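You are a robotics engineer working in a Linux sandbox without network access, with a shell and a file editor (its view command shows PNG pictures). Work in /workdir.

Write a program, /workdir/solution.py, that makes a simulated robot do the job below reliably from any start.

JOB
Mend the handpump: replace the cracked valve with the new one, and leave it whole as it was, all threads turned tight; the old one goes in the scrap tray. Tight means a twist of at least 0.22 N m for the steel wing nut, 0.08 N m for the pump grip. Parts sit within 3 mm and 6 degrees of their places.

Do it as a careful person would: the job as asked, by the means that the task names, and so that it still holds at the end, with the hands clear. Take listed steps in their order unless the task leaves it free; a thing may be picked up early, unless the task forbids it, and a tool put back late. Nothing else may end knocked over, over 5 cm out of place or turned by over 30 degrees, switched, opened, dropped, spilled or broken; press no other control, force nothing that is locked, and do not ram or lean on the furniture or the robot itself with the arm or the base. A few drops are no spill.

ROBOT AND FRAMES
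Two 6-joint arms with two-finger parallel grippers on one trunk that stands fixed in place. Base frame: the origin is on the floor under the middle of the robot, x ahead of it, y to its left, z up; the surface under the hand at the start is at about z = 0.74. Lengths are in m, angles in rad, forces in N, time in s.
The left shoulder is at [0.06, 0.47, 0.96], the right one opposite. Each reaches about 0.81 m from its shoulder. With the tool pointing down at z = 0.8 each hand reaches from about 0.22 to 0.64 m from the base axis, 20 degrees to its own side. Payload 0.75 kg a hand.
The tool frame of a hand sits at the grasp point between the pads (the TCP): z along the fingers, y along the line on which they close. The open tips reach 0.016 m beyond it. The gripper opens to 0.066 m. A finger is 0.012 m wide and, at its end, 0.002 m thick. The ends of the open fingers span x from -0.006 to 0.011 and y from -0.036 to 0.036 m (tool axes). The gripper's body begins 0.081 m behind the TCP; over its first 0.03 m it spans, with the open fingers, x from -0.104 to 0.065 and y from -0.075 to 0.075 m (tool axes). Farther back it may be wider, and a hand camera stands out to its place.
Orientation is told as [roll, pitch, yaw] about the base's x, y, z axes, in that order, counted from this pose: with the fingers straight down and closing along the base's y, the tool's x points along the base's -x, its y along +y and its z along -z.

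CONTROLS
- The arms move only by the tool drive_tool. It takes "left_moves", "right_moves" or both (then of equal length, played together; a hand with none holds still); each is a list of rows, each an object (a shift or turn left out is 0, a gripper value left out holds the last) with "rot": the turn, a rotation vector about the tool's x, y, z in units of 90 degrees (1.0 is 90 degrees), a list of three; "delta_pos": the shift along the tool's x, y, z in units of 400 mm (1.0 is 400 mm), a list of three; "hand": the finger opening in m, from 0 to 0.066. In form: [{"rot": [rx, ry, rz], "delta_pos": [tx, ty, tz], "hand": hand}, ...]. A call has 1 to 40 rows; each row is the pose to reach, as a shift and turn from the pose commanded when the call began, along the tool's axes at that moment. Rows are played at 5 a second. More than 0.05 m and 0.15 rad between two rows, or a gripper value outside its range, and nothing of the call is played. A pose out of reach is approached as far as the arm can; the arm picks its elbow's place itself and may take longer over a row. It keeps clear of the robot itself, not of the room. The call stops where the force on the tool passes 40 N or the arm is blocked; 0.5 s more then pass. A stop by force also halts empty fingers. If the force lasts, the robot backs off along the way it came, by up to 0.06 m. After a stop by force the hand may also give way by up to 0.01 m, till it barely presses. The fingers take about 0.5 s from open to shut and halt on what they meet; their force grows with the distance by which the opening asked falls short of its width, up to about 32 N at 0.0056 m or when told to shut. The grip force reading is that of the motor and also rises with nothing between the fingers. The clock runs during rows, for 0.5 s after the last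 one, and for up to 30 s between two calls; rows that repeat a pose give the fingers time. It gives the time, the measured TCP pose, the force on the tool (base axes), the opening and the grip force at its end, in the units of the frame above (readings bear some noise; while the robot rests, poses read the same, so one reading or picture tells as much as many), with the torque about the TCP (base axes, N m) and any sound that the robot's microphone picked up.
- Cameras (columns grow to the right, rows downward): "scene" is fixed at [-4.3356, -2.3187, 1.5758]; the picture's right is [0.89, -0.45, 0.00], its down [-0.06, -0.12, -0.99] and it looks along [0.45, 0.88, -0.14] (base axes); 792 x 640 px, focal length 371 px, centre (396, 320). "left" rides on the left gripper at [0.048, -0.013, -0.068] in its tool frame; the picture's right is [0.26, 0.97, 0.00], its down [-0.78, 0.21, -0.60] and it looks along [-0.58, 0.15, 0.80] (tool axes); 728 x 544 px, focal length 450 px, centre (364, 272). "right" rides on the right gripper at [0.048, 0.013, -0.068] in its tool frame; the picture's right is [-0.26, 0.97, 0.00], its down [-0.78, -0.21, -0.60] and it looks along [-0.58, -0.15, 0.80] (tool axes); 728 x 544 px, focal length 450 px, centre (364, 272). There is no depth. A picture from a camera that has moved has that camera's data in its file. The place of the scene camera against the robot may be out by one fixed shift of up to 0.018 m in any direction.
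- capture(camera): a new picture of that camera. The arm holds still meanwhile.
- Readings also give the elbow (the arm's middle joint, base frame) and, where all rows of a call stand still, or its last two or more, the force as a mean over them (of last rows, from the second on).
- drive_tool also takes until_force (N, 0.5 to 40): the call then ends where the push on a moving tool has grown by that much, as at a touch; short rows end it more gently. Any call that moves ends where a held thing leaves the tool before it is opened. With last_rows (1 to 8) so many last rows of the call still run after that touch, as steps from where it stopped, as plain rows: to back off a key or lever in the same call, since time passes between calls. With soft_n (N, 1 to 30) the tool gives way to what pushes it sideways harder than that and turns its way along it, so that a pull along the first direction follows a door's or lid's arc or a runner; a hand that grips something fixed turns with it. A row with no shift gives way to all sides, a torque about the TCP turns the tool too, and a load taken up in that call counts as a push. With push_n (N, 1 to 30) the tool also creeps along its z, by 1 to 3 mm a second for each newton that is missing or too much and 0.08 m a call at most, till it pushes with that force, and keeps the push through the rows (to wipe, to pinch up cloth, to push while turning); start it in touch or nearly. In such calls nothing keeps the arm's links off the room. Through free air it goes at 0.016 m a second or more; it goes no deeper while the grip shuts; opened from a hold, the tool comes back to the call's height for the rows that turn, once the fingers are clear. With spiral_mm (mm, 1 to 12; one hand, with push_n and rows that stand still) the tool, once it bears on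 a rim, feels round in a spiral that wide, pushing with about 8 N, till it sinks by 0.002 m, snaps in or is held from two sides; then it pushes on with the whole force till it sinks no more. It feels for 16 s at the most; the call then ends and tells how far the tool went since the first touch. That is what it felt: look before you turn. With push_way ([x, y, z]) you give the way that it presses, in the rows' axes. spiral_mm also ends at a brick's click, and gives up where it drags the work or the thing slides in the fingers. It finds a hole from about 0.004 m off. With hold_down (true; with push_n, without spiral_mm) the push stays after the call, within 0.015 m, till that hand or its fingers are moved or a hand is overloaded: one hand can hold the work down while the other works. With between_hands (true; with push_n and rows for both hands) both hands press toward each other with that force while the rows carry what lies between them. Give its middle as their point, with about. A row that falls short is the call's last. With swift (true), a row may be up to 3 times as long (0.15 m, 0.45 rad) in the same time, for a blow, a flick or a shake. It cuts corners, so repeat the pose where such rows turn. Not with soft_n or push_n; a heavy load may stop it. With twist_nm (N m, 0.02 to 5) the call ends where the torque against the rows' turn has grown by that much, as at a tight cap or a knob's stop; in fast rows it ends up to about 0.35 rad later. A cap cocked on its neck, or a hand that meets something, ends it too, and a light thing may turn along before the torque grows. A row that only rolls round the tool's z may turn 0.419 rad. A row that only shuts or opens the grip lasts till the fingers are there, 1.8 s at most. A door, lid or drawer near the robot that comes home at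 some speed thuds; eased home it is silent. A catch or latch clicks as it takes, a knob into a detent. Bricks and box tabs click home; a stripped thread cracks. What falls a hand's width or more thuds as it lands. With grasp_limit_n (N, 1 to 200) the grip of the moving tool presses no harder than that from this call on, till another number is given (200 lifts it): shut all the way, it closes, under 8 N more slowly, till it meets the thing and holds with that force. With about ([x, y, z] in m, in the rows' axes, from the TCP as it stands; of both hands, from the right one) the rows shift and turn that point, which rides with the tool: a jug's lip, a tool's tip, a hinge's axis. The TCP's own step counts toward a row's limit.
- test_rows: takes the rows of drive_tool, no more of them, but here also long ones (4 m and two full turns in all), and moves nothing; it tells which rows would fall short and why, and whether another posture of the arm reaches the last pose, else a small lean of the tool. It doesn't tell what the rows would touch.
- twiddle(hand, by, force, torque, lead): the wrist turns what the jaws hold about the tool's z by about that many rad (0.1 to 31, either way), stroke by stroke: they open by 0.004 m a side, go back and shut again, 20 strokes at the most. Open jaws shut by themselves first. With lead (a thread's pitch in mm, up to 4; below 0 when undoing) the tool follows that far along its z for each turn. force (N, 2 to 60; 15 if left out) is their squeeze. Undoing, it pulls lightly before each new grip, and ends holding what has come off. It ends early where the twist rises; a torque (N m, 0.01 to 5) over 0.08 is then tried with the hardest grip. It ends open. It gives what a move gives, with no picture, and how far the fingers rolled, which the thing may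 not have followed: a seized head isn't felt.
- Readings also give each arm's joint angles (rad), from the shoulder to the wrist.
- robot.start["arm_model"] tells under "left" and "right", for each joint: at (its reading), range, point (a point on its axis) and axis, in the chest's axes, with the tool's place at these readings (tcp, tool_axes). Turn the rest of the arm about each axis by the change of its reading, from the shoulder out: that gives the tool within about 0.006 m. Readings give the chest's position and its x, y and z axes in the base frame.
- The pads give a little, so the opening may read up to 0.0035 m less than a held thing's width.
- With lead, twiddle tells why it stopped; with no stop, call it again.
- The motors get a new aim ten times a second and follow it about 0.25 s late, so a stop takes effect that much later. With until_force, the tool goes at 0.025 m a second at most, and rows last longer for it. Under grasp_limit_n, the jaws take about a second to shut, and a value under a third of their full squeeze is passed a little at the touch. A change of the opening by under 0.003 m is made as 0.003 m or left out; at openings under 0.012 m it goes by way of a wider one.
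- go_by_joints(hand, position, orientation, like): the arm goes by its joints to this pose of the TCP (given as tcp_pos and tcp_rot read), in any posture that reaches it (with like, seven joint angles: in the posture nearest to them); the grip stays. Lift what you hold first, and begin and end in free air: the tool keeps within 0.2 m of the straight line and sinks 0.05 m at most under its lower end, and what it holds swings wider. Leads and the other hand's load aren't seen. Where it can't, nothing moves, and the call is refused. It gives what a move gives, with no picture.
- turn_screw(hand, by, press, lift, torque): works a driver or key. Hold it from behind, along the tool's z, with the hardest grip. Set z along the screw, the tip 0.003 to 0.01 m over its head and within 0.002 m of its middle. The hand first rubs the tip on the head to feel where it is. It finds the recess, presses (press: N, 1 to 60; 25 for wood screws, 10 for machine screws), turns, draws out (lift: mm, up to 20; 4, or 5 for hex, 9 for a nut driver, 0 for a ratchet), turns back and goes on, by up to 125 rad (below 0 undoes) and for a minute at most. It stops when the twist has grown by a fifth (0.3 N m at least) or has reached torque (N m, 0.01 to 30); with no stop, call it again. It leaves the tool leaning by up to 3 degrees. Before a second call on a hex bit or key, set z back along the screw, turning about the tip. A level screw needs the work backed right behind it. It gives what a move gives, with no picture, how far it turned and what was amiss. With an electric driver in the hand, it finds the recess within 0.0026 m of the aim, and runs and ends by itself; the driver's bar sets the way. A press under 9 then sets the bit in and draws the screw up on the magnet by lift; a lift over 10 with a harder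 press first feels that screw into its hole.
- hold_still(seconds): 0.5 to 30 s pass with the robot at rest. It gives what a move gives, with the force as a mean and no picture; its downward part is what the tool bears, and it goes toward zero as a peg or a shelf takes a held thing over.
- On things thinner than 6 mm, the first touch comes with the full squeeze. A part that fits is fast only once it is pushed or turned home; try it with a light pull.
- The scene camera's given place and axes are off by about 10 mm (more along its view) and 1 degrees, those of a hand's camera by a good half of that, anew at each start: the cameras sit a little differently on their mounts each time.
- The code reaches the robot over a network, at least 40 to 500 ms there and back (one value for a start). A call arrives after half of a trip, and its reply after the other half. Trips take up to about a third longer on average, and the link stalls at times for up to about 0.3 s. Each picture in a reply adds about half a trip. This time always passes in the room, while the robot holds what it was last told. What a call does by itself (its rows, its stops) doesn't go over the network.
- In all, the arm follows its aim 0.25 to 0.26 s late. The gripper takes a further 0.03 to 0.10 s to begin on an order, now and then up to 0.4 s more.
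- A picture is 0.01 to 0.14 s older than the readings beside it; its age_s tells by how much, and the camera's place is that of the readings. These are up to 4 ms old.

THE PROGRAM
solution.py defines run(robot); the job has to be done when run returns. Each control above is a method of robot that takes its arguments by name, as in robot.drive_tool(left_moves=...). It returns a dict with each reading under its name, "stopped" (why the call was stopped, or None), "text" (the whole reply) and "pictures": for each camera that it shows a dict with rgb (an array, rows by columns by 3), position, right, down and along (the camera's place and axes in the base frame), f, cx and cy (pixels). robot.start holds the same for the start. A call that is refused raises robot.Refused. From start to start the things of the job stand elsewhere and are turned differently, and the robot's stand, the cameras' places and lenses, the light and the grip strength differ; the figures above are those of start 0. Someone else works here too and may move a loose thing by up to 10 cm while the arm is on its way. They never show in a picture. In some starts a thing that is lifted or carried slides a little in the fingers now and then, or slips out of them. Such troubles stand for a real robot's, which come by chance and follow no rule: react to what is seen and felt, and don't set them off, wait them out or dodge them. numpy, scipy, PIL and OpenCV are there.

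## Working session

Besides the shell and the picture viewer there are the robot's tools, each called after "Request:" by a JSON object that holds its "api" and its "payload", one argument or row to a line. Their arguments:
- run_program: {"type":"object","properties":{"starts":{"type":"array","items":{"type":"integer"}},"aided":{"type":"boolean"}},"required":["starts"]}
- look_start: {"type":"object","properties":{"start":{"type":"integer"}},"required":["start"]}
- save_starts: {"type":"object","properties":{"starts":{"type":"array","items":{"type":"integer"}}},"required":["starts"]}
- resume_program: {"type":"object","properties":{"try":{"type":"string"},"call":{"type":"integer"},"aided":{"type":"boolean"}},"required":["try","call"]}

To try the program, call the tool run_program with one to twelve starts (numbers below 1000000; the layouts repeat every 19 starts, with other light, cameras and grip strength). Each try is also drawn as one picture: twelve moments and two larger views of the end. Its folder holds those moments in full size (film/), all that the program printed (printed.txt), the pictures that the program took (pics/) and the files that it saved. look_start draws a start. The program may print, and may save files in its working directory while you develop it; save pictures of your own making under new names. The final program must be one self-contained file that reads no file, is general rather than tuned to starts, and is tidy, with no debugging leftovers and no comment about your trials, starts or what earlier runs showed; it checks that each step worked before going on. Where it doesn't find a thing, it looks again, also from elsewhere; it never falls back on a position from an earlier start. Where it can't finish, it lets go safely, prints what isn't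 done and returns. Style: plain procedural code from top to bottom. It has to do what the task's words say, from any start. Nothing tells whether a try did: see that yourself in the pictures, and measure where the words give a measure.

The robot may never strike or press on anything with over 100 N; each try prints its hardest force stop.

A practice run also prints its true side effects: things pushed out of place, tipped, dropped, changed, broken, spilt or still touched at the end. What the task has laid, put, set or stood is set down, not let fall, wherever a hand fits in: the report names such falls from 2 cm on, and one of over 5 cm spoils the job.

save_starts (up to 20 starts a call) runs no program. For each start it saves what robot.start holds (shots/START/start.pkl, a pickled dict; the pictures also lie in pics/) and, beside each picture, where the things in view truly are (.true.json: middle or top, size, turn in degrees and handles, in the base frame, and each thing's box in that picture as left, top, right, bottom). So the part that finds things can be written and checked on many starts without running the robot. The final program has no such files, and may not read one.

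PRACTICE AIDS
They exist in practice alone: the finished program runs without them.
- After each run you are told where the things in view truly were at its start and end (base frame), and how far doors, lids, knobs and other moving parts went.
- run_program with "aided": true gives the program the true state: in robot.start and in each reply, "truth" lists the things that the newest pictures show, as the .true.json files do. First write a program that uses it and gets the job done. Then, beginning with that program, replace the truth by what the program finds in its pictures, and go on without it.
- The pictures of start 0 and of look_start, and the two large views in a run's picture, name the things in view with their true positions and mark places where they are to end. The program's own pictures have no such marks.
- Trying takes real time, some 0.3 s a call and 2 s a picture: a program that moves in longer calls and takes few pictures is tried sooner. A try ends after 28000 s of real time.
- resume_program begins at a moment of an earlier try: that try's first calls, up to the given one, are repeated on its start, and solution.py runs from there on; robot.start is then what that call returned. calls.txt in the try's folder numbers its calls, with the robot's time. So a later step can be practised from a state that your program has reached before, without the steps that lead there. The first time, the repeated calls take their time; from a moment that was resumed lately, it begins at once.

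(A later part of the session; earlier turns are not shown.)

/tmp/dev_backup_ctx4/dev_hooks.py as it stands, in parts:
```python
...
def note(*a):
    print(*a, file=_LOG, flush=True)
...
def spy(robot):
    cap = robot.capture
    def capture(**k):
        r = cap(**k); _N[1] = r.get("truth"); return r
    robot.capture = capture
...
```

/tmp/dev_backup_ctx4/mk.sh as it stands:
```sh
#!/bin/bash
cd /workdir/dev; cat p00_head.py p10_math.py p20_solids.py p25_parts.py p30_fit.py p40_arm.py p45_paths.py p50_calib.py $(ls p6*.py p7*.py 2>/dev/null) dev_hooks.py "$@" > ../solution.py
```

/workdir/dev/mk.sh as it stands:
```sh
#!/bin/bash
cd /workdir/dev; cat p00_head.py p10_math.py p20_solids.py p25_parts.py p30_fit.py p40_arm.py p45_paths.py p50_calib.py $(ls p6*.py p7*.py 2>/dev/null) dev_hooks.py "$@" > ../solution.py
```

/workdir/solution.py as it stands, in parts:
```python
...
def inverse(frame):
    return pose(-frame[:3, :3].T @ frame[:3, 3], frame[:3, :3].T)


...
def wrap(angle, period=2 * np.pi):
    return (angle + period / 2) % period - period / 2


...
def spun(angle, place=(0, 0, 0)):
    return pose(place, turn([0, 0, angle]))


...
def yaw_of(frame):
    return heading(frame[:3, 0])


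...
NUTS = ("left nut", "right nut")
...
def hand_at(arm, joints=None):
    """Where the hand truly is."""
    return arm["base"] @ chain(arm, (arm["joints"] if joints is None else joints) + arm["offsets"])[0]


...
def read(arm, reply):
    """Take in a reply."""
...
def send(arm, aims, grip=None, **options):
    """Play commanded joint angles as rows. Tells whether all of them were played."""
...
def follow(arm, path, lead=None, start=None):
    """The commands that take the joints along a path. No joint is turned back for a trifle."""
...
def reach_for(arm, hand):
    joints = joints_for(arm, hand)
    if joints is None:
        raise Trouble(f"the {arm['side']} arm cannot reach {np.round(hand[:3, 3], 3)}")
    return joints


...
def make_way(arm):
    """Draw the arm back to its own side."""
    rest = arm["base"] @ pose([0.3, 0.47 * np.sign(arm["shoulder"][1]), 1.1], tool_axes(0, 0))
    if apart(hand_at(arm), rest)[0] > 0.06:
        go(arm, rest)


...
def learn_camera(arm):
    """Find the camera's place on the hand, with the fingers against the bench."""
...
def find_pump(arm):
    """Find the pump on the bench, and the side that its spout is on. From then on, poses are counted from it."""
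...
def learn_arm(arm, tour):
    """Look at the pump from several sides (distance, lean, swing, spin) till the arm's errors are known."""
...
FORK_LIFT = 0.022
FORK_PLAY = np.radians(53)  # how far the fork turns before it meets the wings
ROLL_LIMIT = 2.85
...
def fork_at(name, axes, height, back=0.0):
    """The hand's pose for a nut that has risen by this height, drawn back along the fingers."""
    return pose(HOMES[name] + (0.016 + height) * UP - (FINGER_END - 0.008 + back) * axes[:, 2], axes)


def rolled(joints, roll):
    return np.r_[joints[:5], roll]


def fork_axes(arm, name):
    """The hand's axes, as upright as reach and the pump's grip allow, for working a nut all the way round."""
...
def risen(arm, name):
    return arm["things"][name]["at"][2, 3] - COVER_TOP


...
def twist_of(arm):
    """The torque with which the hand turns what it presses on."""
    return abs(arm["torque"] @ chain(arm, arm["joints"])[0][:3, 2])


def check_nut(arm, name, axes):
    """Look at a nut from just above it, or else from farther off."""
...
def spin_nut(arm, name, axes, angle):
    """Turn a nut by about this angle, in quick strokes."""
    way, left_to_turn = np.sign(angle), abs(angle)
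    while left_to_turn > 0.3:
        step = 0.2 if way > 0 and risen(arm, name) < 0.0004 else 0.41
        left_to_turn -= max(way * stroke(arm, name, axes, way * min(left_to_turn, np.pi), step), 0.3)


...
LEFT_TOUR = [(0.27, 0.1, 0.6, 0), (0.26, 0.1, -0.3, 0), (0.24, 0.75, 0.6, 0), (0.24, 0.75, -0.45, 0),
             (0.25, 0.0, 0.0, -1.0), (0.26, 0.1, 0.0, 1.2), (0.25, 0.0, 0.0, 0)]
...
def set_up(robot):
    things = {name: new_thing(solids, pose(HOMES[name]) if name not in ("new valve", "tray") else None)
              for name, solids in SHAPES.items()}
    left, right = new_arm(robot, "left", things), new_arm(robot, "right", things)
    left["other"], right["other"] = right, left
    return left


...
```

```bash
cd /workdir/dev; cat dev_hooks.py; cat > x1.py <<'EOF'

def creep(arm, name, way, angle, step, limit=2.0):
    global FORK_PLAY
    axes = fork_axes(arm, name); check_nut(arm, name, axes)
    thing = arm["things"][name]
    low, high = (reach_for(arm, fork_at(name, axes, risen(arm, name), back)) for back in (0.0, FORK_LIFT))
    across = low[5] + wrap(yaw_of(thing["at"]) + np.pi / 2 - yaw_of(hand_at(arm, low)), np.pi)
    starts = [start for start in across + np.pi * np.arange(-2, 3) if abs(start) < ROLL_LIMIT]
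    start = min(starts, key=lambda roll: way * roll)
    now = arm["joints"][5]
    back = [rolled(high, roll) for roll in np.linspace(now, start, 2 + int(abs(now - start) / 0.41))]
    touch = start + way * (FORK_PLAY - 0.14)
    down = [rolled(high + share * (low - high), start) for share in (0.0, 0.45, 0.8, 1.0)]
    send(arm, follow(arm, back + down + [rolled(low, roll) for roll in np.linspace(start, touch, 6)[1:]]))
    zero = start + way * FORK_PLAY; out = []; tw = 0
    while tw < limit and abs(arm["aim"][5]) < ROLL_LIMIT + 0.1 and way * (arm["joints"][5] - zero) < angle:
        if not send(arm, [rolled(arm["aim"], arm["aim"][5] + way * step)] * 2): break
        tw = twist_of(arm); out.append(f"{np.degrees(way*(arm['joints'][5]-zero)):.1f}:{tw:.2f}")
        if "sound" in arm["reply"]["text"] or "hear" in arm["reply"]["text"]: out.append(arm["reply"]["text"][-200:])
    thing["at"] = thing["at"] @ spun(way * max(way * (arm["joints"][5] - zero), 0))
    arm["pressing"] = way
    note("PROBE", name, way, " ".join(out))
    check_nut(arm, name, axes)
    return tw >= limit

def run(robot):
    spy(robot); arm = set_up(robot); right = arm["other"]
    make_way(right); learn_camera(arm); find_pump(arm); learn_arm(arm, LEFT_TOUR); right["base"] = arm["base"]
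    L, R = NUTS
    def spin(name, a):
        axes = fork_axes(arm, name); check_nut(arm, name, axes); spin_nut(arm, name, axes, a); check_nut(arm, name, axes)
        note("PROBE spun", name, np.degrees(a))
    y = inverse(arm["base"])[1, 3]
    if y > 0.25:
        creep(arm, L, -1, 0.5, 0.006, 0.8); creep(arm, R, 1, 0.5, 0.006)
        creep(arm, L, 1, 1.0, 0.012)
        spin(L, 4); spin(R, 4)
        spin(L, -4)
        creep(arm, L, -1, 1.2, 0.012, 1.0)
        spin(R, -4)
        creep(arm, R, -1, 1.2, 0.012, 1.5)
        creep(arm, L, -1, 0.5, 0.012, 1.5)
        creep(arm, L, 1, 1.5, 0.02)
        creep(arm, R, 1, 0.5, 0.012)
    else:
        creep(arm, L, 1, 0.5, 0.006); creep(arm, R, 1, 0.5, 0.006)
        creep(arm, L, -1, 1.0, 0.012, 1.0)
        creep(arm, R, -1, 1.0, 0.012, 1.5)
        creep(arm, L, -1, 0.5, 0.012, 1.5)
        creep(arm, L, 1, 1.5, 0.02)
        creep(arm, R, 1, 0.5, 0.012)
EOF
bash mk.sh x1.py; cd ..; python -c "import ast;ast.parse(open('solution.py').read())"
```

```text
import pickle, time, io, traceback
np.set_printoptions(precision=2, suppress=True, linewidth=220)
_LOG = open("log.txt", "w")
_N = [0, 0]
def note(*a):
    print(*a, file=_LOG, flush=True)
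def trace(arm, n):
    r = arm["reply"]; h = hand_at(arm)
    extra = [l for l in r["text"].split("\n") if not l.startswith(("left_", "right_", "chest", "time", "stops so far", "left joints", "right joints"))]
    note(f"   . {arm['side'][0]} t={r['time_s']} n={n} p={h[:3,3]*1000} gap={arm['gap']*1000:.1f} F={arm['force']} T={arm['torque']} lag={np.degrees(arm['aim']-arm['joints'])}", r["stopped"] or "", extra or "")
def _dump(arm, name, light):
    class P(pickle.Pickler):
        def persistent_id(self, o):
            if o is arm["robot"]: return "robot"
            if isinstance(o, dict) and "text" in o and "stopped" in o: return "reply"
            if light and any(o is t["skin"] for t in arm["things"].values()): return "skin"
    with open(name, "wb") as f: P(f).dump(arm)
def _load(name, robot=None):
    class U(pickle.Unpickler):
        def persistent_load(self, k): return robot if k == "robot" else None
    return U(open(name, "rb")).load()
def keep(arm, view):
    _N[0] += 1
    _dump(arm, f"view{_N[0]:03d}.pkl", True)
    note(f"picture {_N[0]} {arm['side']} t={arm['reply']['time_s']}")
    for t in _N[1] or []:
        if "centre" in t and "crusher" not in t["name"]:
            note("      TRUTH", t["name"], t["centre"], "yaw", t["yaw"], "tilt", t["tilt"], t["foot_top_z"])
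def spy(robot):
    cap = robot.capture
    def capture(**k):
        r = cap(**k); _N[1] = r.get("truth"); return r
    robot.capture = capture
def checkpoint(left, k):
    t = max(left["reply"]["time_s"], left["other"]["reply"]["time_s"])
    left["step"] = k
    _dump(left, f"state{k:02d}.pkl", False); note(f"===== checkpoint {k} t={t}")
def restore(robot, name):
    left = _load(name, robot); r = robot.hold_still(seconds=0.5)
    for a in (left, left["other"]): read(a, r)
    for a in (left,left['other']): a.setdefault('barred',[])
    for k,S in SHAPES.items(): left['things'][k].update(solids=S,skin=skin(S))
    return left, left["other"]

RESUME = {}
def resumed(robot):
    if robot.start["time_s"] < 5: return None
    import glob
    for f in glob.glob(RESUME_FROM + "/state*.pkl"):
        L = _load(f, robot)
        if np.abs(np.delete(robot.start["left_joint angles"], 2) - L["joints"]).max() < 0.004 and L["step"] >= RESUME.get("min", 0):
            return restore(robot, f)[0], L["step"]
    raise RuntimeError("no state")
RESUME_FROM = "/workdir/runs/0[3-9][0-9]_start*"
```

Request:
{"api": "run_program", "payload": {
  "starts": [2,4],
  "aided": true
}}

```text
start 2: the program ran to its end; ended at 791 s after 659 calls; force stops 0; side effects: none; picture: runs/037_start2/film.png
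truly, at the start (base frame, m): new valve middle [0.299, 0.103, 0.751], turned 49.0 degrees; pump barrel middle [0.49, 0.2, 0.82], turned -90.0 degrees; spout head middle [0.467, 0.2, 0.875], turned -90.0 degrees; pump cover middle [0.49, 0.2, 0.903], turned -90.0 degrees; steel wing nut middle [0.49, 0.26, 0.913], turned -90.0 degrees; pump grip middle [0.49, 0.2, 0.948], turned -90.0 degrees; scrap top [0.505, -0.087, 0.744], turned 25.0 degrees; scrap tray middle [0.505, -0.087, 0.755], turned 25.0 degrees
truly, at the end (base frame, m): pump barrel middle [0.49, 0.2, 0.82], turned -90.0 degrees; pump plunger middle [0.49, 0.2, 0.875], turned -90.0 degrees; spout head middle [0.466, 0.2, 0.875], turned -90.0 degrees; pump cover middle [0.489, 0.2, 0.903], turned -90.0 degrees; steel wing nut middle [0.49, 0.14, 0.913], turned -77.0 degrees; pump grip middle [0.49, 0.2, 0.948], turned -90.0 degrees; scrap top [0.505, -0.087, 0.744], turned 25.0 degrees; scrap tray middle [0.505, -0.087, 0.755], turned 25.0 degrees; leaflet middle [0.814, 0.365, 0.873], turned -103.0 degrees; crusher crank middle [0.539, -0.612, 0.773], turned -2.0 degrees

start 4: the program ran to its end; ended at 985 s after 788 calls; force stops 0; side effects: none; picture: runs/037_start4/film.png
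truly, at the start (base frame, m): new valve middle [0.296, 0.049, 0.751], turned 68.0 degrees; pump barrel middle [0.49, 0.3, 0.82], turned -90.0 degrees; spout head middle [0.467, 0.3, 0.875], turned -90.0 degrees; pump cover middle [0.49, 0.3, 0.903], turned -90.0 degrees; steel wing nut middle [0.49, 0.36, 0.913], turned -90.0 degrees; steel wing nut middle [0.49, 0.24, 0.913], turned -90.0 degrees; pump grip middle [0.49, 0.3, 0.948], turned -90.0 degrees
truly, at the end (base frame, m): new valve middle [0.296, 0.049, 0.751], turned 68.0 degrees; pump barrel middle [0.49, 0.3, 0.82], turned -90.0 degrees; pump plunger middle [0.49, 0.3, 0.875], turned -90.0 degrees; spout head middle [0.467, 0.3, 0.875], turned -89.0 degrees; pump cover middle [0.49, 0.3, 0.903], turned -89.0 degrees; steel wing nut middle [0.49, 0.24, 0.913], turned -88.0 degrees; pump grip middle [0.49, 0.3, 0.948], turned -90.0 degrees; scrap tray middle [0.534, 0.034, 0.755], turned 171.0 degrees
```

```bash
cd /workdir; for s in 2 4; do echo "=== $s"; grep "PROBE\|TRUTH steel" runs/037_start$s/log.txt | awk '/PROBE/{f=1} f' | uniq | cut -c1-1500; done
```

```text
=== 2
PROBE left nut 1 -7.6:0.04 -7.2:0.06 -7.2:0.08 -6.7:0.04 -6.3:0.06 -5.8:0.05 -5.7:0.06 -5.4:0.06 -5.0:0.08 -4.6:0.08 -4.5:0.09 -4.2:0.05 -3.7:0.06 -3.2:0.10 -3.2:0.08 -2.7:0.06 -2.2:0.06 -2.2:0.08 -1.8:0.12 -1.3:0.08 -0.8:0.12 -0.8:0.05 -0.3:0.06 0.3:0.07 0.3:0.05 0.9:0.07 0.9:0.08 1.3:0.08 1.7:0.12 1.7:0.08 2.1:0.11 2.6:0.11 3.0:0.11 3.0:0.09 3.4:0.06 3.9:0.10 4.4:0.13 4.4:0.10 4.8:0.13 5.2:0.14 5.8:0.09 5.8:0.10 6.4:0.11 6.9:0.11 6.9:0.12 7.5:0.08 7.5:0.09 8.1:0.09 8.6:0.11 8.7:0.05 9.1:0.09 9.2:0.13 9.8:0.12 10.2:0.10 10.2:0.15 10.8:0.07 11.4:0.09 11.6:0.08 11.8:0.14 11.8:0.07 12.4:0.09 13.0:0.14 13.0:0.09 13.5:0.03 13.9:0.09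 13.9:0.09 14.5:0.11 15.1:0.11 15.1:0.07 15.7:0.06 15.7:0.11 16.3:0.10 16.3:0.11 16.9:0.07 17.5:0.11 17.5:0.08 18.1:0.10 18.1:0.07 18.7:0.08 18.7:0.08 19.3:0.10 19.7:0.09 19.8:0.07 20.4:0.07 20.4:0.10 21.0:0.10 21.0:0.06 21.6:0.08 22.2:0.08 22.2:0.09 23.2:0.10 23.2:0.10 23.6:0.11 23.8:0.10 24.4:0.11 24.4:0.12 25.0:0.10 25.0:0.10 25.4:0.11 25.9:0.06 25.9:0.13 26.4:0.10 26.8:0.09 27.3:0.08 27.5:0.06 27.9:0.09 27.9:0.08 28.4:0.11 29.0:0.10
      TRUTH steel wing nut [0.49, 0.26, 0.913] yaw -61.0 tilt 0 [0.902, 0.924]
      TRUTH steel wing nut [0.49, 0.14, 0.913] yaw -90.0 tilt 0 [0.902, 0.923]
PROBE right nut 1 -8.0:0.02 -7.5:0.05 -7.5:0.05 -6.9:0.08 -6.9:0.04 -6.4:0.06 -6.3:0.05 -5.7:0.05 -5.2:0.08 -5.2:0.07 -4.7:0.06 -4.7:0.06 -3.9:0.08 -3.8:0.05 -3.0:0.01 -2.9:0.07 -2.9:0.08 -2.3:0.08 -1.7:0.08 -1.7:0.08 -0.9:0.06 -0.8:0.03 -0.8:0.03 -0.1:0.05 -0.1:0.05 0.7:0.06 0.8:0.07 0.8:0.06 1.6:0.04 1.6:0.06 2.3:0.07 2.3:0.08 3.1:0.12 3.1:0.09 3.1:0.09 3.8:0.04 4.2:0.09 4.5:0.05 4.7:0.07 5.1:0.05 5.2:0.06 6.1:0.06 6.2:0.10 6.2:0.05 6.9:0.04 7.1:0.09 7.4:0.10 7.8:0.10 7.9:0.08 8.6:0.12 8.7:0.10 9.3:0.08 9.4:0.10 9.5:0.10 10.1:0.11 10.1:0.09 11.0:0.05 11.2:0.08 11.3:0.08 12.2:0.08 12.2:0.08 12.4:0.05 13.0:0.09 13.4:0.08 13.9:0.10 14.0:0.08 14.0:0.04 14.8:0.07 15.1:0.06 15.2:0.07 15.7:0.09 15.8:0.10 16.4:0.10 16.4:0.09 17.1:0.10 17.1:0.10 17.7:0.05 17.7:0.09 18.4:0.06 18.4:0.07 18.9:0.11 19.5:0.08 19.5:0.11 20.3:0.04 20.3:0.08 20.3:0.10 20.9:0.13 21.7:0.08 21.7:0.07 21.8:0.12 22.5:0.07 22.6:0.09 23.4:0.07 23.5:0.08 23.5:0.08 24.2:0.07 24.3:0.10 24.8:0.10 25.0:0.10 25.5:0.08 25.5:0.10 26.3:0.11 26.6:0.08 26.7:0.07 27.5:0.09 27.5:0.08 27.5:0.11 28.1:0.07 28.9:0.07
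      TRUTH steel wing nut [0.49, 0.14, 0.913] yaw -61.0 tilt 0 [0.902, 0.924]
      TRUTH steel wing nut [0.49, 0.26, 0.913] yaw -61.0 tilt 0 [0.902, 0.924]
PROBE left nut -1 -6.0:0.04 -5.5:0.04 -5.1:0.06 -4.2:0.02 -3.6:0.06 -2.5:0.01 -2.0:0.04 -1.6:0.04 -1.0:0.09 -0.1:0.05 0.5:0.10 1.3:0.06 1.9:0.06 2.7:0.08 3.4:0.09 4.1:0.07 4.4:0.06 5.2:0.11 5.6:0.08 6.6:0.10 7.4:0.06 8.0:0.13 8.8:0.08 9.4:0.08 10.2:0.09 11.0:0.08 11.4:0.07 12.2:0.08 13.0:0.09 13.8:0.07 14.2:0.09 14.9:0.07 15.8:0.06 16.5:0.06 17.0:0.08 17.9:0.10 18.6:0.09 18.9:0.08 19.4:0.08 20.4:0.06 21.1:0.11 21.9:0.04 22.4:0.09 23.2:0.08 23.9:0.06 24.5:0.10 25.2:0.09 26.1:0.10 26.9:0.08 27.6:0.07 27.8:0.07 28.4:0.08 29.4:0.10 30.3:0.10 31.0:0.07 31.7:0.08 32.4:0.11 32.9:0.11 33.7:0.14 34.5:0.10 35.0:0.13 35.9:0.12 36.6:0.09 37.0:0.10 37.8:0.13 38.6:0.12 39.4:0.10 39.8:0.13 40.6:0.11 41.0:0.08 41.8:0.10 42.4:0.14 43.1:0.10 43.7:0.11 44.6:0.16 45.3:0.12 46.1:0.12 46.8:0.11 47.1:0.11 47.9:0.10 48.8:0.12 49.5:0.10 50.2:0.12 50.8:0.10 51.5:0.18 51.7:0.14 52.8:0.14 53.5:0.14 54.3:0.16 55.0:0.13 55.7:0.12 56.5:0.19 57.2:0.17 57.8:0.15
      TRUTH steel wing nut [0.49, 0.26, 0.913] yaw -123.0 tilt 0 [0.902, 0.923]
      TRUTH steel wing nut [0.49, 0.14, 0.913] yaw -61.0 tilt 0 [0.902, 0.924]
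PROBE right nut -1 -6.5:0.04 -5.5:0.04 -4.8:0.06 -4.0:0.08 -3.4:0.02 -2.8:0.06 -2.1:0.04 -1.6:0.05 -0.7:0.06 -0.3:0.05 0.6:0.10 0.9:0.10 1.8:0.11 2.7:0.14 3.2:0.11 3.6:0.12 4.5:0.13 5.4:0.16 5.7:0.10 6.6:0.13 7.1:0.14 8.2:0.12 8.7:0.16 9.7:0.12 10.2:0.17 10.7:0.15 11.5:0.15 12.2:0.13 12.8:0.13 13.6:0.12 14.4:0.14 14.7:0.10 15.4:0.12 16.3:0.12 16.9:0.16 17.6:0.17 18.6:0.15 18.8:0.16 19.4:0.10 20.3:0.11 21.0:0.19 21.9:0.15 22.6:0.18 23.1:0.19 23.9:0.15 24.3:0.18 25.1:0.17 25.7:0.20 26.3:0.17 27.0:0.18 27.8:0.18 28.4:0.21 29.0:0.19 29.9:0.21 30.6:0.21 31.2:0.20 31.9:0.19 32.4:0.21 33.5:0.23 34.1:0.23 34.9:0.19 35.5:0.20 36.1:0.19 37.0:0.18 37.7:0.18 38.4:0.20 39.1:0.15 39.6:0.22 40.1:0.24 41.1:0.26 41.6:0.25 41.9:0.24 42.7:0.26 43.8:0.28 44.4:0.24 44.8:0.32 45.7:0.27 46.8:0.29 47.1:0.27 47.6:0.33 48.5:0.33 49.2:0.34 49.4:0.27 50.3:0.36 51.2:0.34 51.4:0.33 52.2:0.31 53.2:0.27 53.7:0.33 54.4:0.33 55.1:0.34 55.7:0.39 56.4:0.35 57.0:0.39 57.6:0.41
      TRUTH steel wing nut [0.49, 0.14, 0.913] yaw -113.0 tilt 0 [0.902, 0.923]
      TRUTH steel wing nut [0.49, 0.26, 0.913] yaw -123.0 tilt 0 [0.902, 0.923]
PROBE left nut -1 -5.7:0.08 -5.2:0.01 -4.4:0.05 -3.9:0.05 -2.9:0.03 -2.6:0.02 -1.6:0.03 -1.2:0.11 -0.3:0.10 0.3:0.14 0.9:0.20 1.2:0.28 1.4:0.27 2.2:0.40 2.6:0.41 4.1:0.38 4.3:0.34 5.2:0.40 5.7:0.44 6.2:0.45 7.0:0.49 7.9:0.47 8.3:0.46 8.8:0.46 9.7:0.49 10.5:0.46 11.0:0.47 11.5:0.54 12.3:0.52 13.2:0.55 13.6:0.47 14.4:0.55 15.2:0.58 15.6:0.53 16.4:0.61 17.2:0.57 17.5:0.53 18.3:0.58 19.3:0.57 19.9:0.63 20.6:0.66 21.3:0.65 21.8:0.67 22.5:0.66 23.0:0.65 23.7:0.70 24.4:0.69 25.0:0.69 25.6:0.72 26.2:0.74 27.3:0.77 28.0:0.77 28.4:0.77 29.1:0.83
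      TRUTH steel wing nut [0.49, 0.26, 0.913] yaw -149.0 tilt 0 [0.902, 0.923]
PROBE left nut 1 -7.0:0.08 -5.9:0.10 -5.0:0.09 -3.6:0.09 -2.4:0.10 -1.3:0.06 -0.2:0.14 0.5:0.35 1.3:0.64 2.1:0.60 3.6:0.59 4.3:0.58 5.9:0.57 7.2:0.58 8.3:0.56 9.2:0.49 10.4:0.48 11.6:0.50 12.8:0.51 14.1:0.56 15.0:0.43 16.4:0.48 17.5:0.43 18.6:0.40 19.8:0.40 21.0:0.40 22.4:0.39 23.7:0.32 24.7:0.34 26.0:0.34 27.1:0.34 28.4:0.30 29.4:0.32 30.7:0.25 31.5:0.33 33.1:0.29 34.0:0.25 35.3:0.30 36.4:0.24 37.8:0.28 39.0:0.22 40.1:0.25 41.2:0.21 42.4:0.18 43.5:0.20 44.6:0.21 45.6:0.20 46.9:0.18 48.0:0.23 49.1:0.17 50.1:0.17 51.4:0.20 52.6:0.16 53.8:0.20 55.0:0.15 56.2:0.15 57.7:0.15 58.5:0.10 59.9:0.15 60.8:0.15 62.4:0.15 63.4:0.15 64.3:0.15 65.3:0.12 66.6:0.16 67.5:0.07 69.0:0.10 70.1:0.14 71.1:0.09 72.1:0.11 73.8:0.10 74.6:0.10 75.9:0.10 77.0:0.10 78.2:0.07 79.3:0.11 80.4:0.13 81.4:0.11 82.9:0.11 84.0:0.06 85.1:0.10 86.2:0.10
      TRUTH steel wing nut [0.49, 0.26, 0.913] yaw -59.0 tilt 0 [0.902, 0.924]
      TRUTH steel wing nut [0.49, 0.14, 0.913] yaw -113.0 tilt 0 [0.902, 0.923]
PROBE right nut 1 -7.2:0.07 -6.2:0.04 -6.0:0.04 -5.0:0.03 -4.7:0.08 -4.0:0.09 -3.3:0.11 -2.6:0.10 -2.0:0.14 -0.9:0.11 -0.4:0.08 0.4:0.15 1.2:0.12 1.8:0.13 2.8:0.10 3.0:0.13 3.7:0.13 4.4:0.11 5.5:0.09 5.7:0.07 6.3:0.14 7.0:0.11 7.7:0.17 8.9:0.06 9.4:0.05 10.1:0.08 11.0:0.12 11.3:0.09 12.3:0.06 12.9:0.09 13.6:0.03 14.4:0.06 15.0:0.09 15.4:0.07 16.2:0.07 17.0:0.11 17.8:0.03 18.1:0.04 18.8:0.03 19.9:0.08 20.1:0.10 20.9:0.08 21.7:0.07 22.6:0.03 23.0:0.06 24.0:0.07 24.4:0.09 25.1:0.14 25.9:0.07 26.7:0.08 27.5:0.05 27.9:0.06 28.6:0.11 29.4:0.08
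      TRUTH steel wing nut [0.49, 0.14, 0.913] yaw -77.0 tilt 0 [0.902, 0.924]
=== 4
PROBE left nut -1 -7.9:0.04 -7.3:0.01 -6.8:0.03 -6.9:0.04 -6.3:0.05 -5.9:0.04 -5.4:0.05 -5.4:0.05 -5.0:0.06 -4.6:0.05 -4.2:0.06 -3.8:0.06 -3.3:0.08 -3.3:0.07 -2.9:0.05 -2.9:0.07 -2.5:0.04 -2.2:0.06 -1.4:0.07 -1.4:0.04 -0.7:0.06 -0.7:0.06 -0.2:0.14 -0.2:0.09 0.5:0.07 0.5:0.09 1.0:0.07 1.2:0.08 1.7:0.15 2.3:0.10 2.3:0.07 2.9:0.10 2.9:0.08 3.6:0.10 3.6:0.11 4.2:0.09 4.9:0.07 4.9:0.09 5.6:0.08 5.6:0.13 5.6:0.11 6.2:0.11 6.6:0.14 6.7:0.13 7.3:0.12 7.7:0.13 7.8:0.13 8.4:0.12 8.4:0.11 8.9:0.13 9.2:0.14 9.8:0.16 9.9:0.12 10.3:0.10 10.7:0.15 10.7:0.16 11.3:0.17 11.4:0.15 11.9:0.16 12.5:0.16 12.6:0.10 13.0:0.15 13.6:0.13 13.7:0.13 14.1:0.17 14.3:0.19 14.4:0.12 14.8:0.14 15.4:0.12 15.9:0.18 16.0:0.09 16.4:0.14 16.8:0.21 16.9:0.10 17.3:0.19 17.9:0.13 18.0:0.13 18.5:0.15 18.7:0.15 18.8:0.15 19.0:0.19 19.8:0.17 20.3:0.19 20.3:0.13 20.7:0.16 20.9:0.11 21.3:0.19 21.7:0.19 22.2:0.18 22.2:0.15 22.8:0.17 23.2:0.18 23.3:0.19 23.7:0.17 24.1:0.21 24.5:0.19 24.9:0.25 25.0:0.12 25.5:0.18 25.9:0.19 26.0:0.16 26.4:0.23 26.8:0.20 27.2:0.21 27.2:0.21 27.7:0.22 28.1:0.18 28.5:0.24 28.8:0.25
      TRUTH steel wing nut [0.49, 0.36, 0.913] yaw -120.0 tilt 0 [0.902, 0.923]
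      TRUTH steel wing nut [0.49, 0.24, 0.913] yaw -90.0 tilt 0 [0.902, 0.923]
PROBE right nut 1 -7.5:0.08 -7.2:0.01 -6.7:0.07 -6.4:0.10 -6.0:0.13 -5.7:0.09 -5.6:0.05 -4.9:0.10 -4.8:0.06 -4.3:0.07 -4.2:0.10 -3.6:0.09 -3.6:0.05 -3.0:0.08 -2.9:0.10 -1.9:0.09 -1.9:0.03 -1.7:0.19 -1.4:0.08 -1.2:0.13 -1.1:0.14 -0.5:0.20 -0.5:0.18 0.1:0.15 0.2:0.14 0.8:0.17 0.9:0.13 1.5:0.16 1.9:0.17 2.1:0.15 2.6:0.17 2.7:0.13 3.4:0.17 3.5:0.12 3.7:0.18 4.3:0.19 4.5:0.16 4.7:0.13 5.1:0.19 5.4:0.16 6.1:0.14 6.3:0.11 6.4:0.13 6.8:0.15 7.0:0.17 7.9:0.16 7.9:0.09 8.1:0.11 8.4:0.18 9.1:0.14 9.3:0.12 9.8:0.18 9.8:0.16 10.2:0.14 10.5:0.11 10.9:0.17 11.3:0.15 11.5:0.14 11.7:0.13 12.7:0.13 12.9:0.11 13.0:0.10 13.2:0.13 13.6:0.15 14.0:0.14 14.3:0.16 14.5:0.13 15.2:0.14 15.4:0.16 15.6:0.15 16.1:0.15 16.4:0.18 16.8:0.10 17.1:0.17 17.5:0.13 17.9:0.09 18.3:0.12 18.7:0.13 19.0:0.13 19.4:0.11 19.4:0.09 19.8:0.10 20.3:0.12 20.9:0.09 21.3:0.11 21.3:0.09 21.7:0.11 22.1:0.10 22.5:0.12 22.5:0.11 23.0:0.11 23.4:0.10 23.9:0.12 23.9:0.07 24.4:0.08 25.0:0.13 25.0:0.10 25.4:0.09 25.8:0.09 26.1:0.08 26.5:0.09 26.9:0.10 27.0:0.15 27.2:0.10 27.6:0.15 28.0:0.11 28.4:0.10 28.9:0.12
      TRUTH steel wing nut [0.49, 0.24, 0.913] yaw -57.0 tilt 0 [0.902, 0.924]
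      TRUTH steel wing nut [0.49, 0.36, 0.913] yaw -119.0 tilt 0 [0.902, 0.923]
PROBE left nut 1 -7.3:0.06 -6.5:0.06 -5.9:0.03 -5.2:0.04 -4.9:0.02 -3.8:0.06 -3.1:0.09 -2.4:0.10 -1.7:0.04 -1.4:0.14 -0.7:0.11 -0.0:0.16 0.7:0.15 1.3:0.14 2.4:0.12 2.9:0.15 3.4:0.15 4.3:0.14 5.0:0.12 5.6:0.13 6.3:0.14 7.0:0.11 7.7:0.14 8.3:0.09 8.9:0.09 9.7:0.12 10.3:0.14 11.0:0.10 12.1:0.13 12.8:0.09 13.5:0.10 14.2:0.12 14.8:0.12 15.6:0.13 16.3:0.12 17.0:0.12 17.6:0.10 18.4:0.08 19.0:0.11 19.9:0.12 20.4:0.05 21.1:0.07 21.6:0.11 22.4:0.05 23.3:0.16 23.9:0.08 24.7:0.05 25.4:0.04 26.1:0.07 26.5:0.07 27.2:0.05 27.8:0.10 28.5:0.08 29.1:0.12 30.0:0.07 30.6:0.06 31.3:0.06 32.1:0.10 32.8:0.05 33.6:0.13 34.3:0.09 35.0:0.09 35.6:0.07 36.3:0.05 36.9:0.09 37.8:0.09 38.5:0.10 38.8:0.09 39.5:0.04 40.3:0.09 40.9:0.10 41.6:0.08 42.3:0.09 42.9:0.05 43.2:0.09 44.2:0.07 44.9:0.09 45.7:0.08 46.5:0.07 47.4:0.08 47.7:0.09 48.6:0.06 49.5:0.10 49.8:0.08 50.6:0.05 51.3:0.05 52.1:0.07 52.5:0.06 53.5:0.10 54.3:0.06 54.7:0.06 55.6:0.10 56.2:0.08 56.8:0.08 57.6:0.08
      TRUTH steel wing nut [0.49, 0.36, 0.913] yaw -57.0 tilt 0 [0.902, 0.924]
      TRUTH steel wing nut [0.49, 0.36, 0.914] yaw 173.0 tilt 0 [0.903, 0.924]
PROBE spun left nut 229.1831180523293
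      TRUTH steel wing nut [0.49, 0.24, 0.913] yaw -57.0 tilt 0 [0.902, 0.924]
      TRUTH steel wing nut [0.49, 0.24, 0.914] yaw 172.0 tilt 0 [0.903, 0.924]
PROBE spun right nut 229.1831180523293
      TRUTH steel wing nut [0.49, 0.36, 0.914] yaw 173.0 tilt 0 [0.903, 0.924]
      TRUTH steel wing nut [0.49, 0.36, 0.913] yaw -62.0 tilt 0 [0.902, 0.924]
PROBE spun left nut -229.1831180523293
      TRUTH steel wing nut [0.49, 0.36, 0.913] yaw -62.0 tilt 0 [0.902, 0.924]
PROBE left nut -1 -7.5:0.07 -6.8:0.03 -6.0:0.06 -5.6:0.03 -4.5:0.09 -4.1:0.09 -3.2:0.03 -2.6:0.06 -1.7:0.08 -1.4:0.05 -0.5:0.06 0.3:0.10 0.9:0.05 1.7:0.05 2.1:0.08 2.9:0.07 3.2:0.10 4.4:0.07 5.0:0.09 5.7:0.07 6.3:0.10 7.0:0.08 7.7:0.04 8.3:0.05 8.9:0.07 9.6:0.10 10.3:0.06 11.0:0.09 11.7:0.07 12.4:0.07 12.9:0.06 13.9:0.08 14.6:0.07 15.2:0.11 16.0:0.13 16.8:0.08 17.4:0.10 18.0:0.08 18.6:0.08 19.1:0.07 20.1:0.09 20.7:0.07 21.3:0.09 22.0:0.08 22.9:0.05 23.5:0.11 24.2:0.04 24.8:0.09 25.5:0.07 26.2:0.08 26.8:0.09 27.7:0.09 28.3:0.08 28.9:0.08 29.6:0.11 30.2:0.09 31.4:0.08 32.1:0.10 32.8:0.09 33.4:0.06 33.7:0.11 34.5:0.10 35.1:0.06 35.8:0.08 36.7:0.09 37.4:0.09 38.1:0.06 38.7:0.11 39.3:0.08 40.0:0.08 40.7:0.09 41.6:0.08 42.2:0.09 42.8:0.08 43.5:0.10 44.1:0.09 44.8:0.07 45.6:0.08 46.2:0.05 46.8:0.08 47.5:0.09 48.2:0.09 48.7:0.08 49.9:0.10 50.6:0.06 51.3:0.15 51.9:0.09 52.6:0.08 53.3:0.09 54.1:0.08 54.5:0.16 55.2:0.09 55.9:0.10 56.7:0.05 57.1:0.14 58.1:0.09 58.8:0.09 59.0:0.11 60.2:0.05 61.0:0.07 61.8:0.07 62.0:0.13 62.4:0.11 63.6:0.04 64.0:0.12 64.7:0.07 65.3:0.10 66.3:0.10 66.7:0.09 67.6:0.10 68.1:0.11 69.0:0.09
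      TRUTH steel wing nut [0.49, 0.36, 0.913] yaw -138.0 tilt 0 [0.902, 0.923]
      TRUTH steel wing nut [0.49, 0.24, 0.914] yaw 172.0 tilt 0 [0.903, 0.924]
      TRUTH steel wing nut [0.49, 0.24, 0.913] yaw -56.0 tilt 0 [0.902, 0.924]
PROBE spun right nut -229.1831180523293
      TRUTH steel wing nut [0.49, 0.24, 0.913] yaw -56.0 tilt 0 [0.902, 0.924]
PROBE right nut -1 -7.1:0.03 -6.6:0.02 -6.0:0.07 -5.0:0.06 -4.4:0.05 -4.2:0.05 -3.0:0.09 -2.4:0.09 -1.6:0.08 -0.9:0.07 -0.1:0.08 0.1:0.13 0.9:0.15 1.4:0.13 2.3:0.15 3.1:0.08 3.6:0.15 4.4:0.12 4.7:0.20 5.7:0.15 6.2:0.20 6.9:0.13 7.4:0.17 8.8:0.15 9.0:0.14 9.5:0.15 10.7:0.17 11.2:0.19 11.9:0.19 12.4:0.19 13.2:0.14 13.7:0.16 14.9:0.15 14.9:0.14 16.3:0.17 16.4:0.11 17.6:0.18 18.0:0.17 18.4:0.20 19.8:0.18 19.8:0.14 21.0:0.21 21.3:0.22 22.1:0.19 22.5:0.22 23.9:0.23 23.9:0.15 25.2:0.22 25.6:0.25 25.9:0.19 27.0:0.26 27.4:0.24 28.6:0.22 28.8:0.23 30.0:0.24 30.3:0.22 30.7:0.23 31.4:0.25 32.5:0.23 32.9:0.28 34.1:0.27 34.5:0.22 34.9:0.28 35.8:0.30 36.1:0.31 37.3:0.27 37.7:0.30 38.6:0.30 39.0:0.30 39.8:0.30 40.6:0.29 41.0:0.29 42.2:0.31 42.5:0.26 43.2:0.34 43.9:0.34 44.6:0.36 45.6:0.30 46.0:0.30 46.6:0.32 47.5:0.32 47.8:0.30 48.3:0.37 49.4:0.31 49.8:0.35 50.5:0.32 51.2:0.34 52.0:0.36 52.7:0.37 53.7:0.35 54.0:0.31 54.7:0.36 55.3:0.39 56.1:0.37 56.6:0.43 57.3:0.41 58.0:0.41 58.8:0.38 59.5:0.44 60.1:0.41 60.8:0.42 61.6:0.43 62.1:0.46 62.7:0.44 63.5:0.48 64.0:0.44 64.7:0.51 65.6:0.42 66.3:0.52 66.9:0.50 67.8:0.51 68.4:0.50 68.9:0.48
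      TRUTH steel wing nut [0.49, 0.24, 0.913] yaw -123.0 tilt 0 [0.902, 0.923]
      TRUTH steel wing nut [0.49, 0.36, 0.913] yaw -138.0 tilt 0 [0.902, 0.923]
PROBE left nut -1 -6.8:0.06 -6.4:0.06 -5.3:0.08 -4.8:0.06 -4.4:0.04 -3.4:0.03 -3.0:0.02 -2.0:0.06 -1.8:0.08 -0.6:0.08 -0.2:0.16 0.2:0.22 0.9:0.31 1.2:0.39 2.1:0.47 2.3:0.43 3.0:0.63 3.4:0.64 4.2:0.71 4.9:0.69 5.7:0.68 6.1:0.63 6.8:0.73 7.5:0.72 8.2:0.72 8.9:0.79 9.6:0.76 10.1:0.73 11.3:0.49 11.8:0.51 12.4:0.63 13.2:0.60 13.9:0.81 14.5:0.87 15.2:0.80 15.8:0.90 16.4:0.82 17.0:0.89 17.6:0.85 18.1:0.86 19.2:0.91 19.7:0.88 20.3:0.92 21.1:0.95 21.7:1.00 22.5:0.97 23.1:1.01 23.9:1.00 24.4:0.99 25.2:1.03 25.8:1.02 26.4:1.06 27.0:1.04 27.6:1.07 28.2:1.16 28.9:1.10
      TRUTH steel wing nut [0.49, 0.36, 0.913] yaw -162.0 tilt 0 [0.902, 0.923]
PROBE left nut 1 -7.4:0.07 -6.4:0.08 -5.1:0.06 -3.8:0.04 -2.9:0.08 -1.6:0.06 -0.5:0.09 0.5:0.13 1.3:0.20 2.3:0.46 3.0:0.54 4.0:0.68 4.8:0.80 6.1:0.90 7.0:0.86 8.2:0.89 9.3:0.86 10.6:0.88 11.8:0.82 12.9:0.76 14.1:0.75 15.2:0.78 16.7:0.80 18.0:0.76 18.7:0.71 20.1:0.65 21.3:0.71 22.1:0.67 23.6:0.63 24.5:0.64 25.9:0.65 26.8:0.57 28.5:0.56 29.5:0.60 30.7:0.59 31.9:0.49 33.0:0.53 34.4:0.47 35.3:0.47 36.9:0.41 38.2:0.44 38.9:0.47 40.3:0.39 41.1:0.40 42.8:0.35 44.1:0.33 45.1:0.42 46.4:0.32 47.0:0.36 48.8:0.31
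      TRUTH steel wing nut [0.49, 0.36, 0.913] yaw -113.0 tilt 0 [0.902, 0.923]
      TRUTH steel wing nut [0.49, 0.24, 0.913] yaw -123.0 tilt 0 [0.902, 0.923]
PROBE right nut 1 -7.4:0.02 -6.2:0.05 -6.1:0.11 -5.2:0.05 -4.8:0.13 -4.1:0.11 -3.3:0.16 -2.7:0.19 -2.0:0.16 -1.4:0.12 -0.6:0.20 0.1:0.18 0.3:0.14 1.4:0.30 1.6:0.24 2.2:0.34 3.3:0.35 3.8:0.31 4.7:0.31 5.0:0.29 5.6:0.34 6.5:0.29 7.3:0.29 8.2:0.29 8.5:0.25 9.2:0.29 9.9:0.26 10.9:0.24 11.2:0.25 12.0:0.28 12.7:0.27 13.8:0.21 14.0:0.25 14.7:0.25 15.5:0.27 16.3:0.24 17.5:0.25 17.8:0.23 18.2:0.26 19.0:0.19 19.9:0.25 20.6:0.17 21.0:0.24 21.8:0.20 23.1:0.19 23.4:0.18 23.8:0.19 25.0:0.19 25.3:0.19 25.9:0.18 26.7:0.19 27.3:0.22 28.3:0.21 28.6:0.21 30.1:0.08
      TRUTH steel wing nut [0.49, 0.24, 0.913] yaw -88.0 tilt 0 [0.902, 0.923]
```

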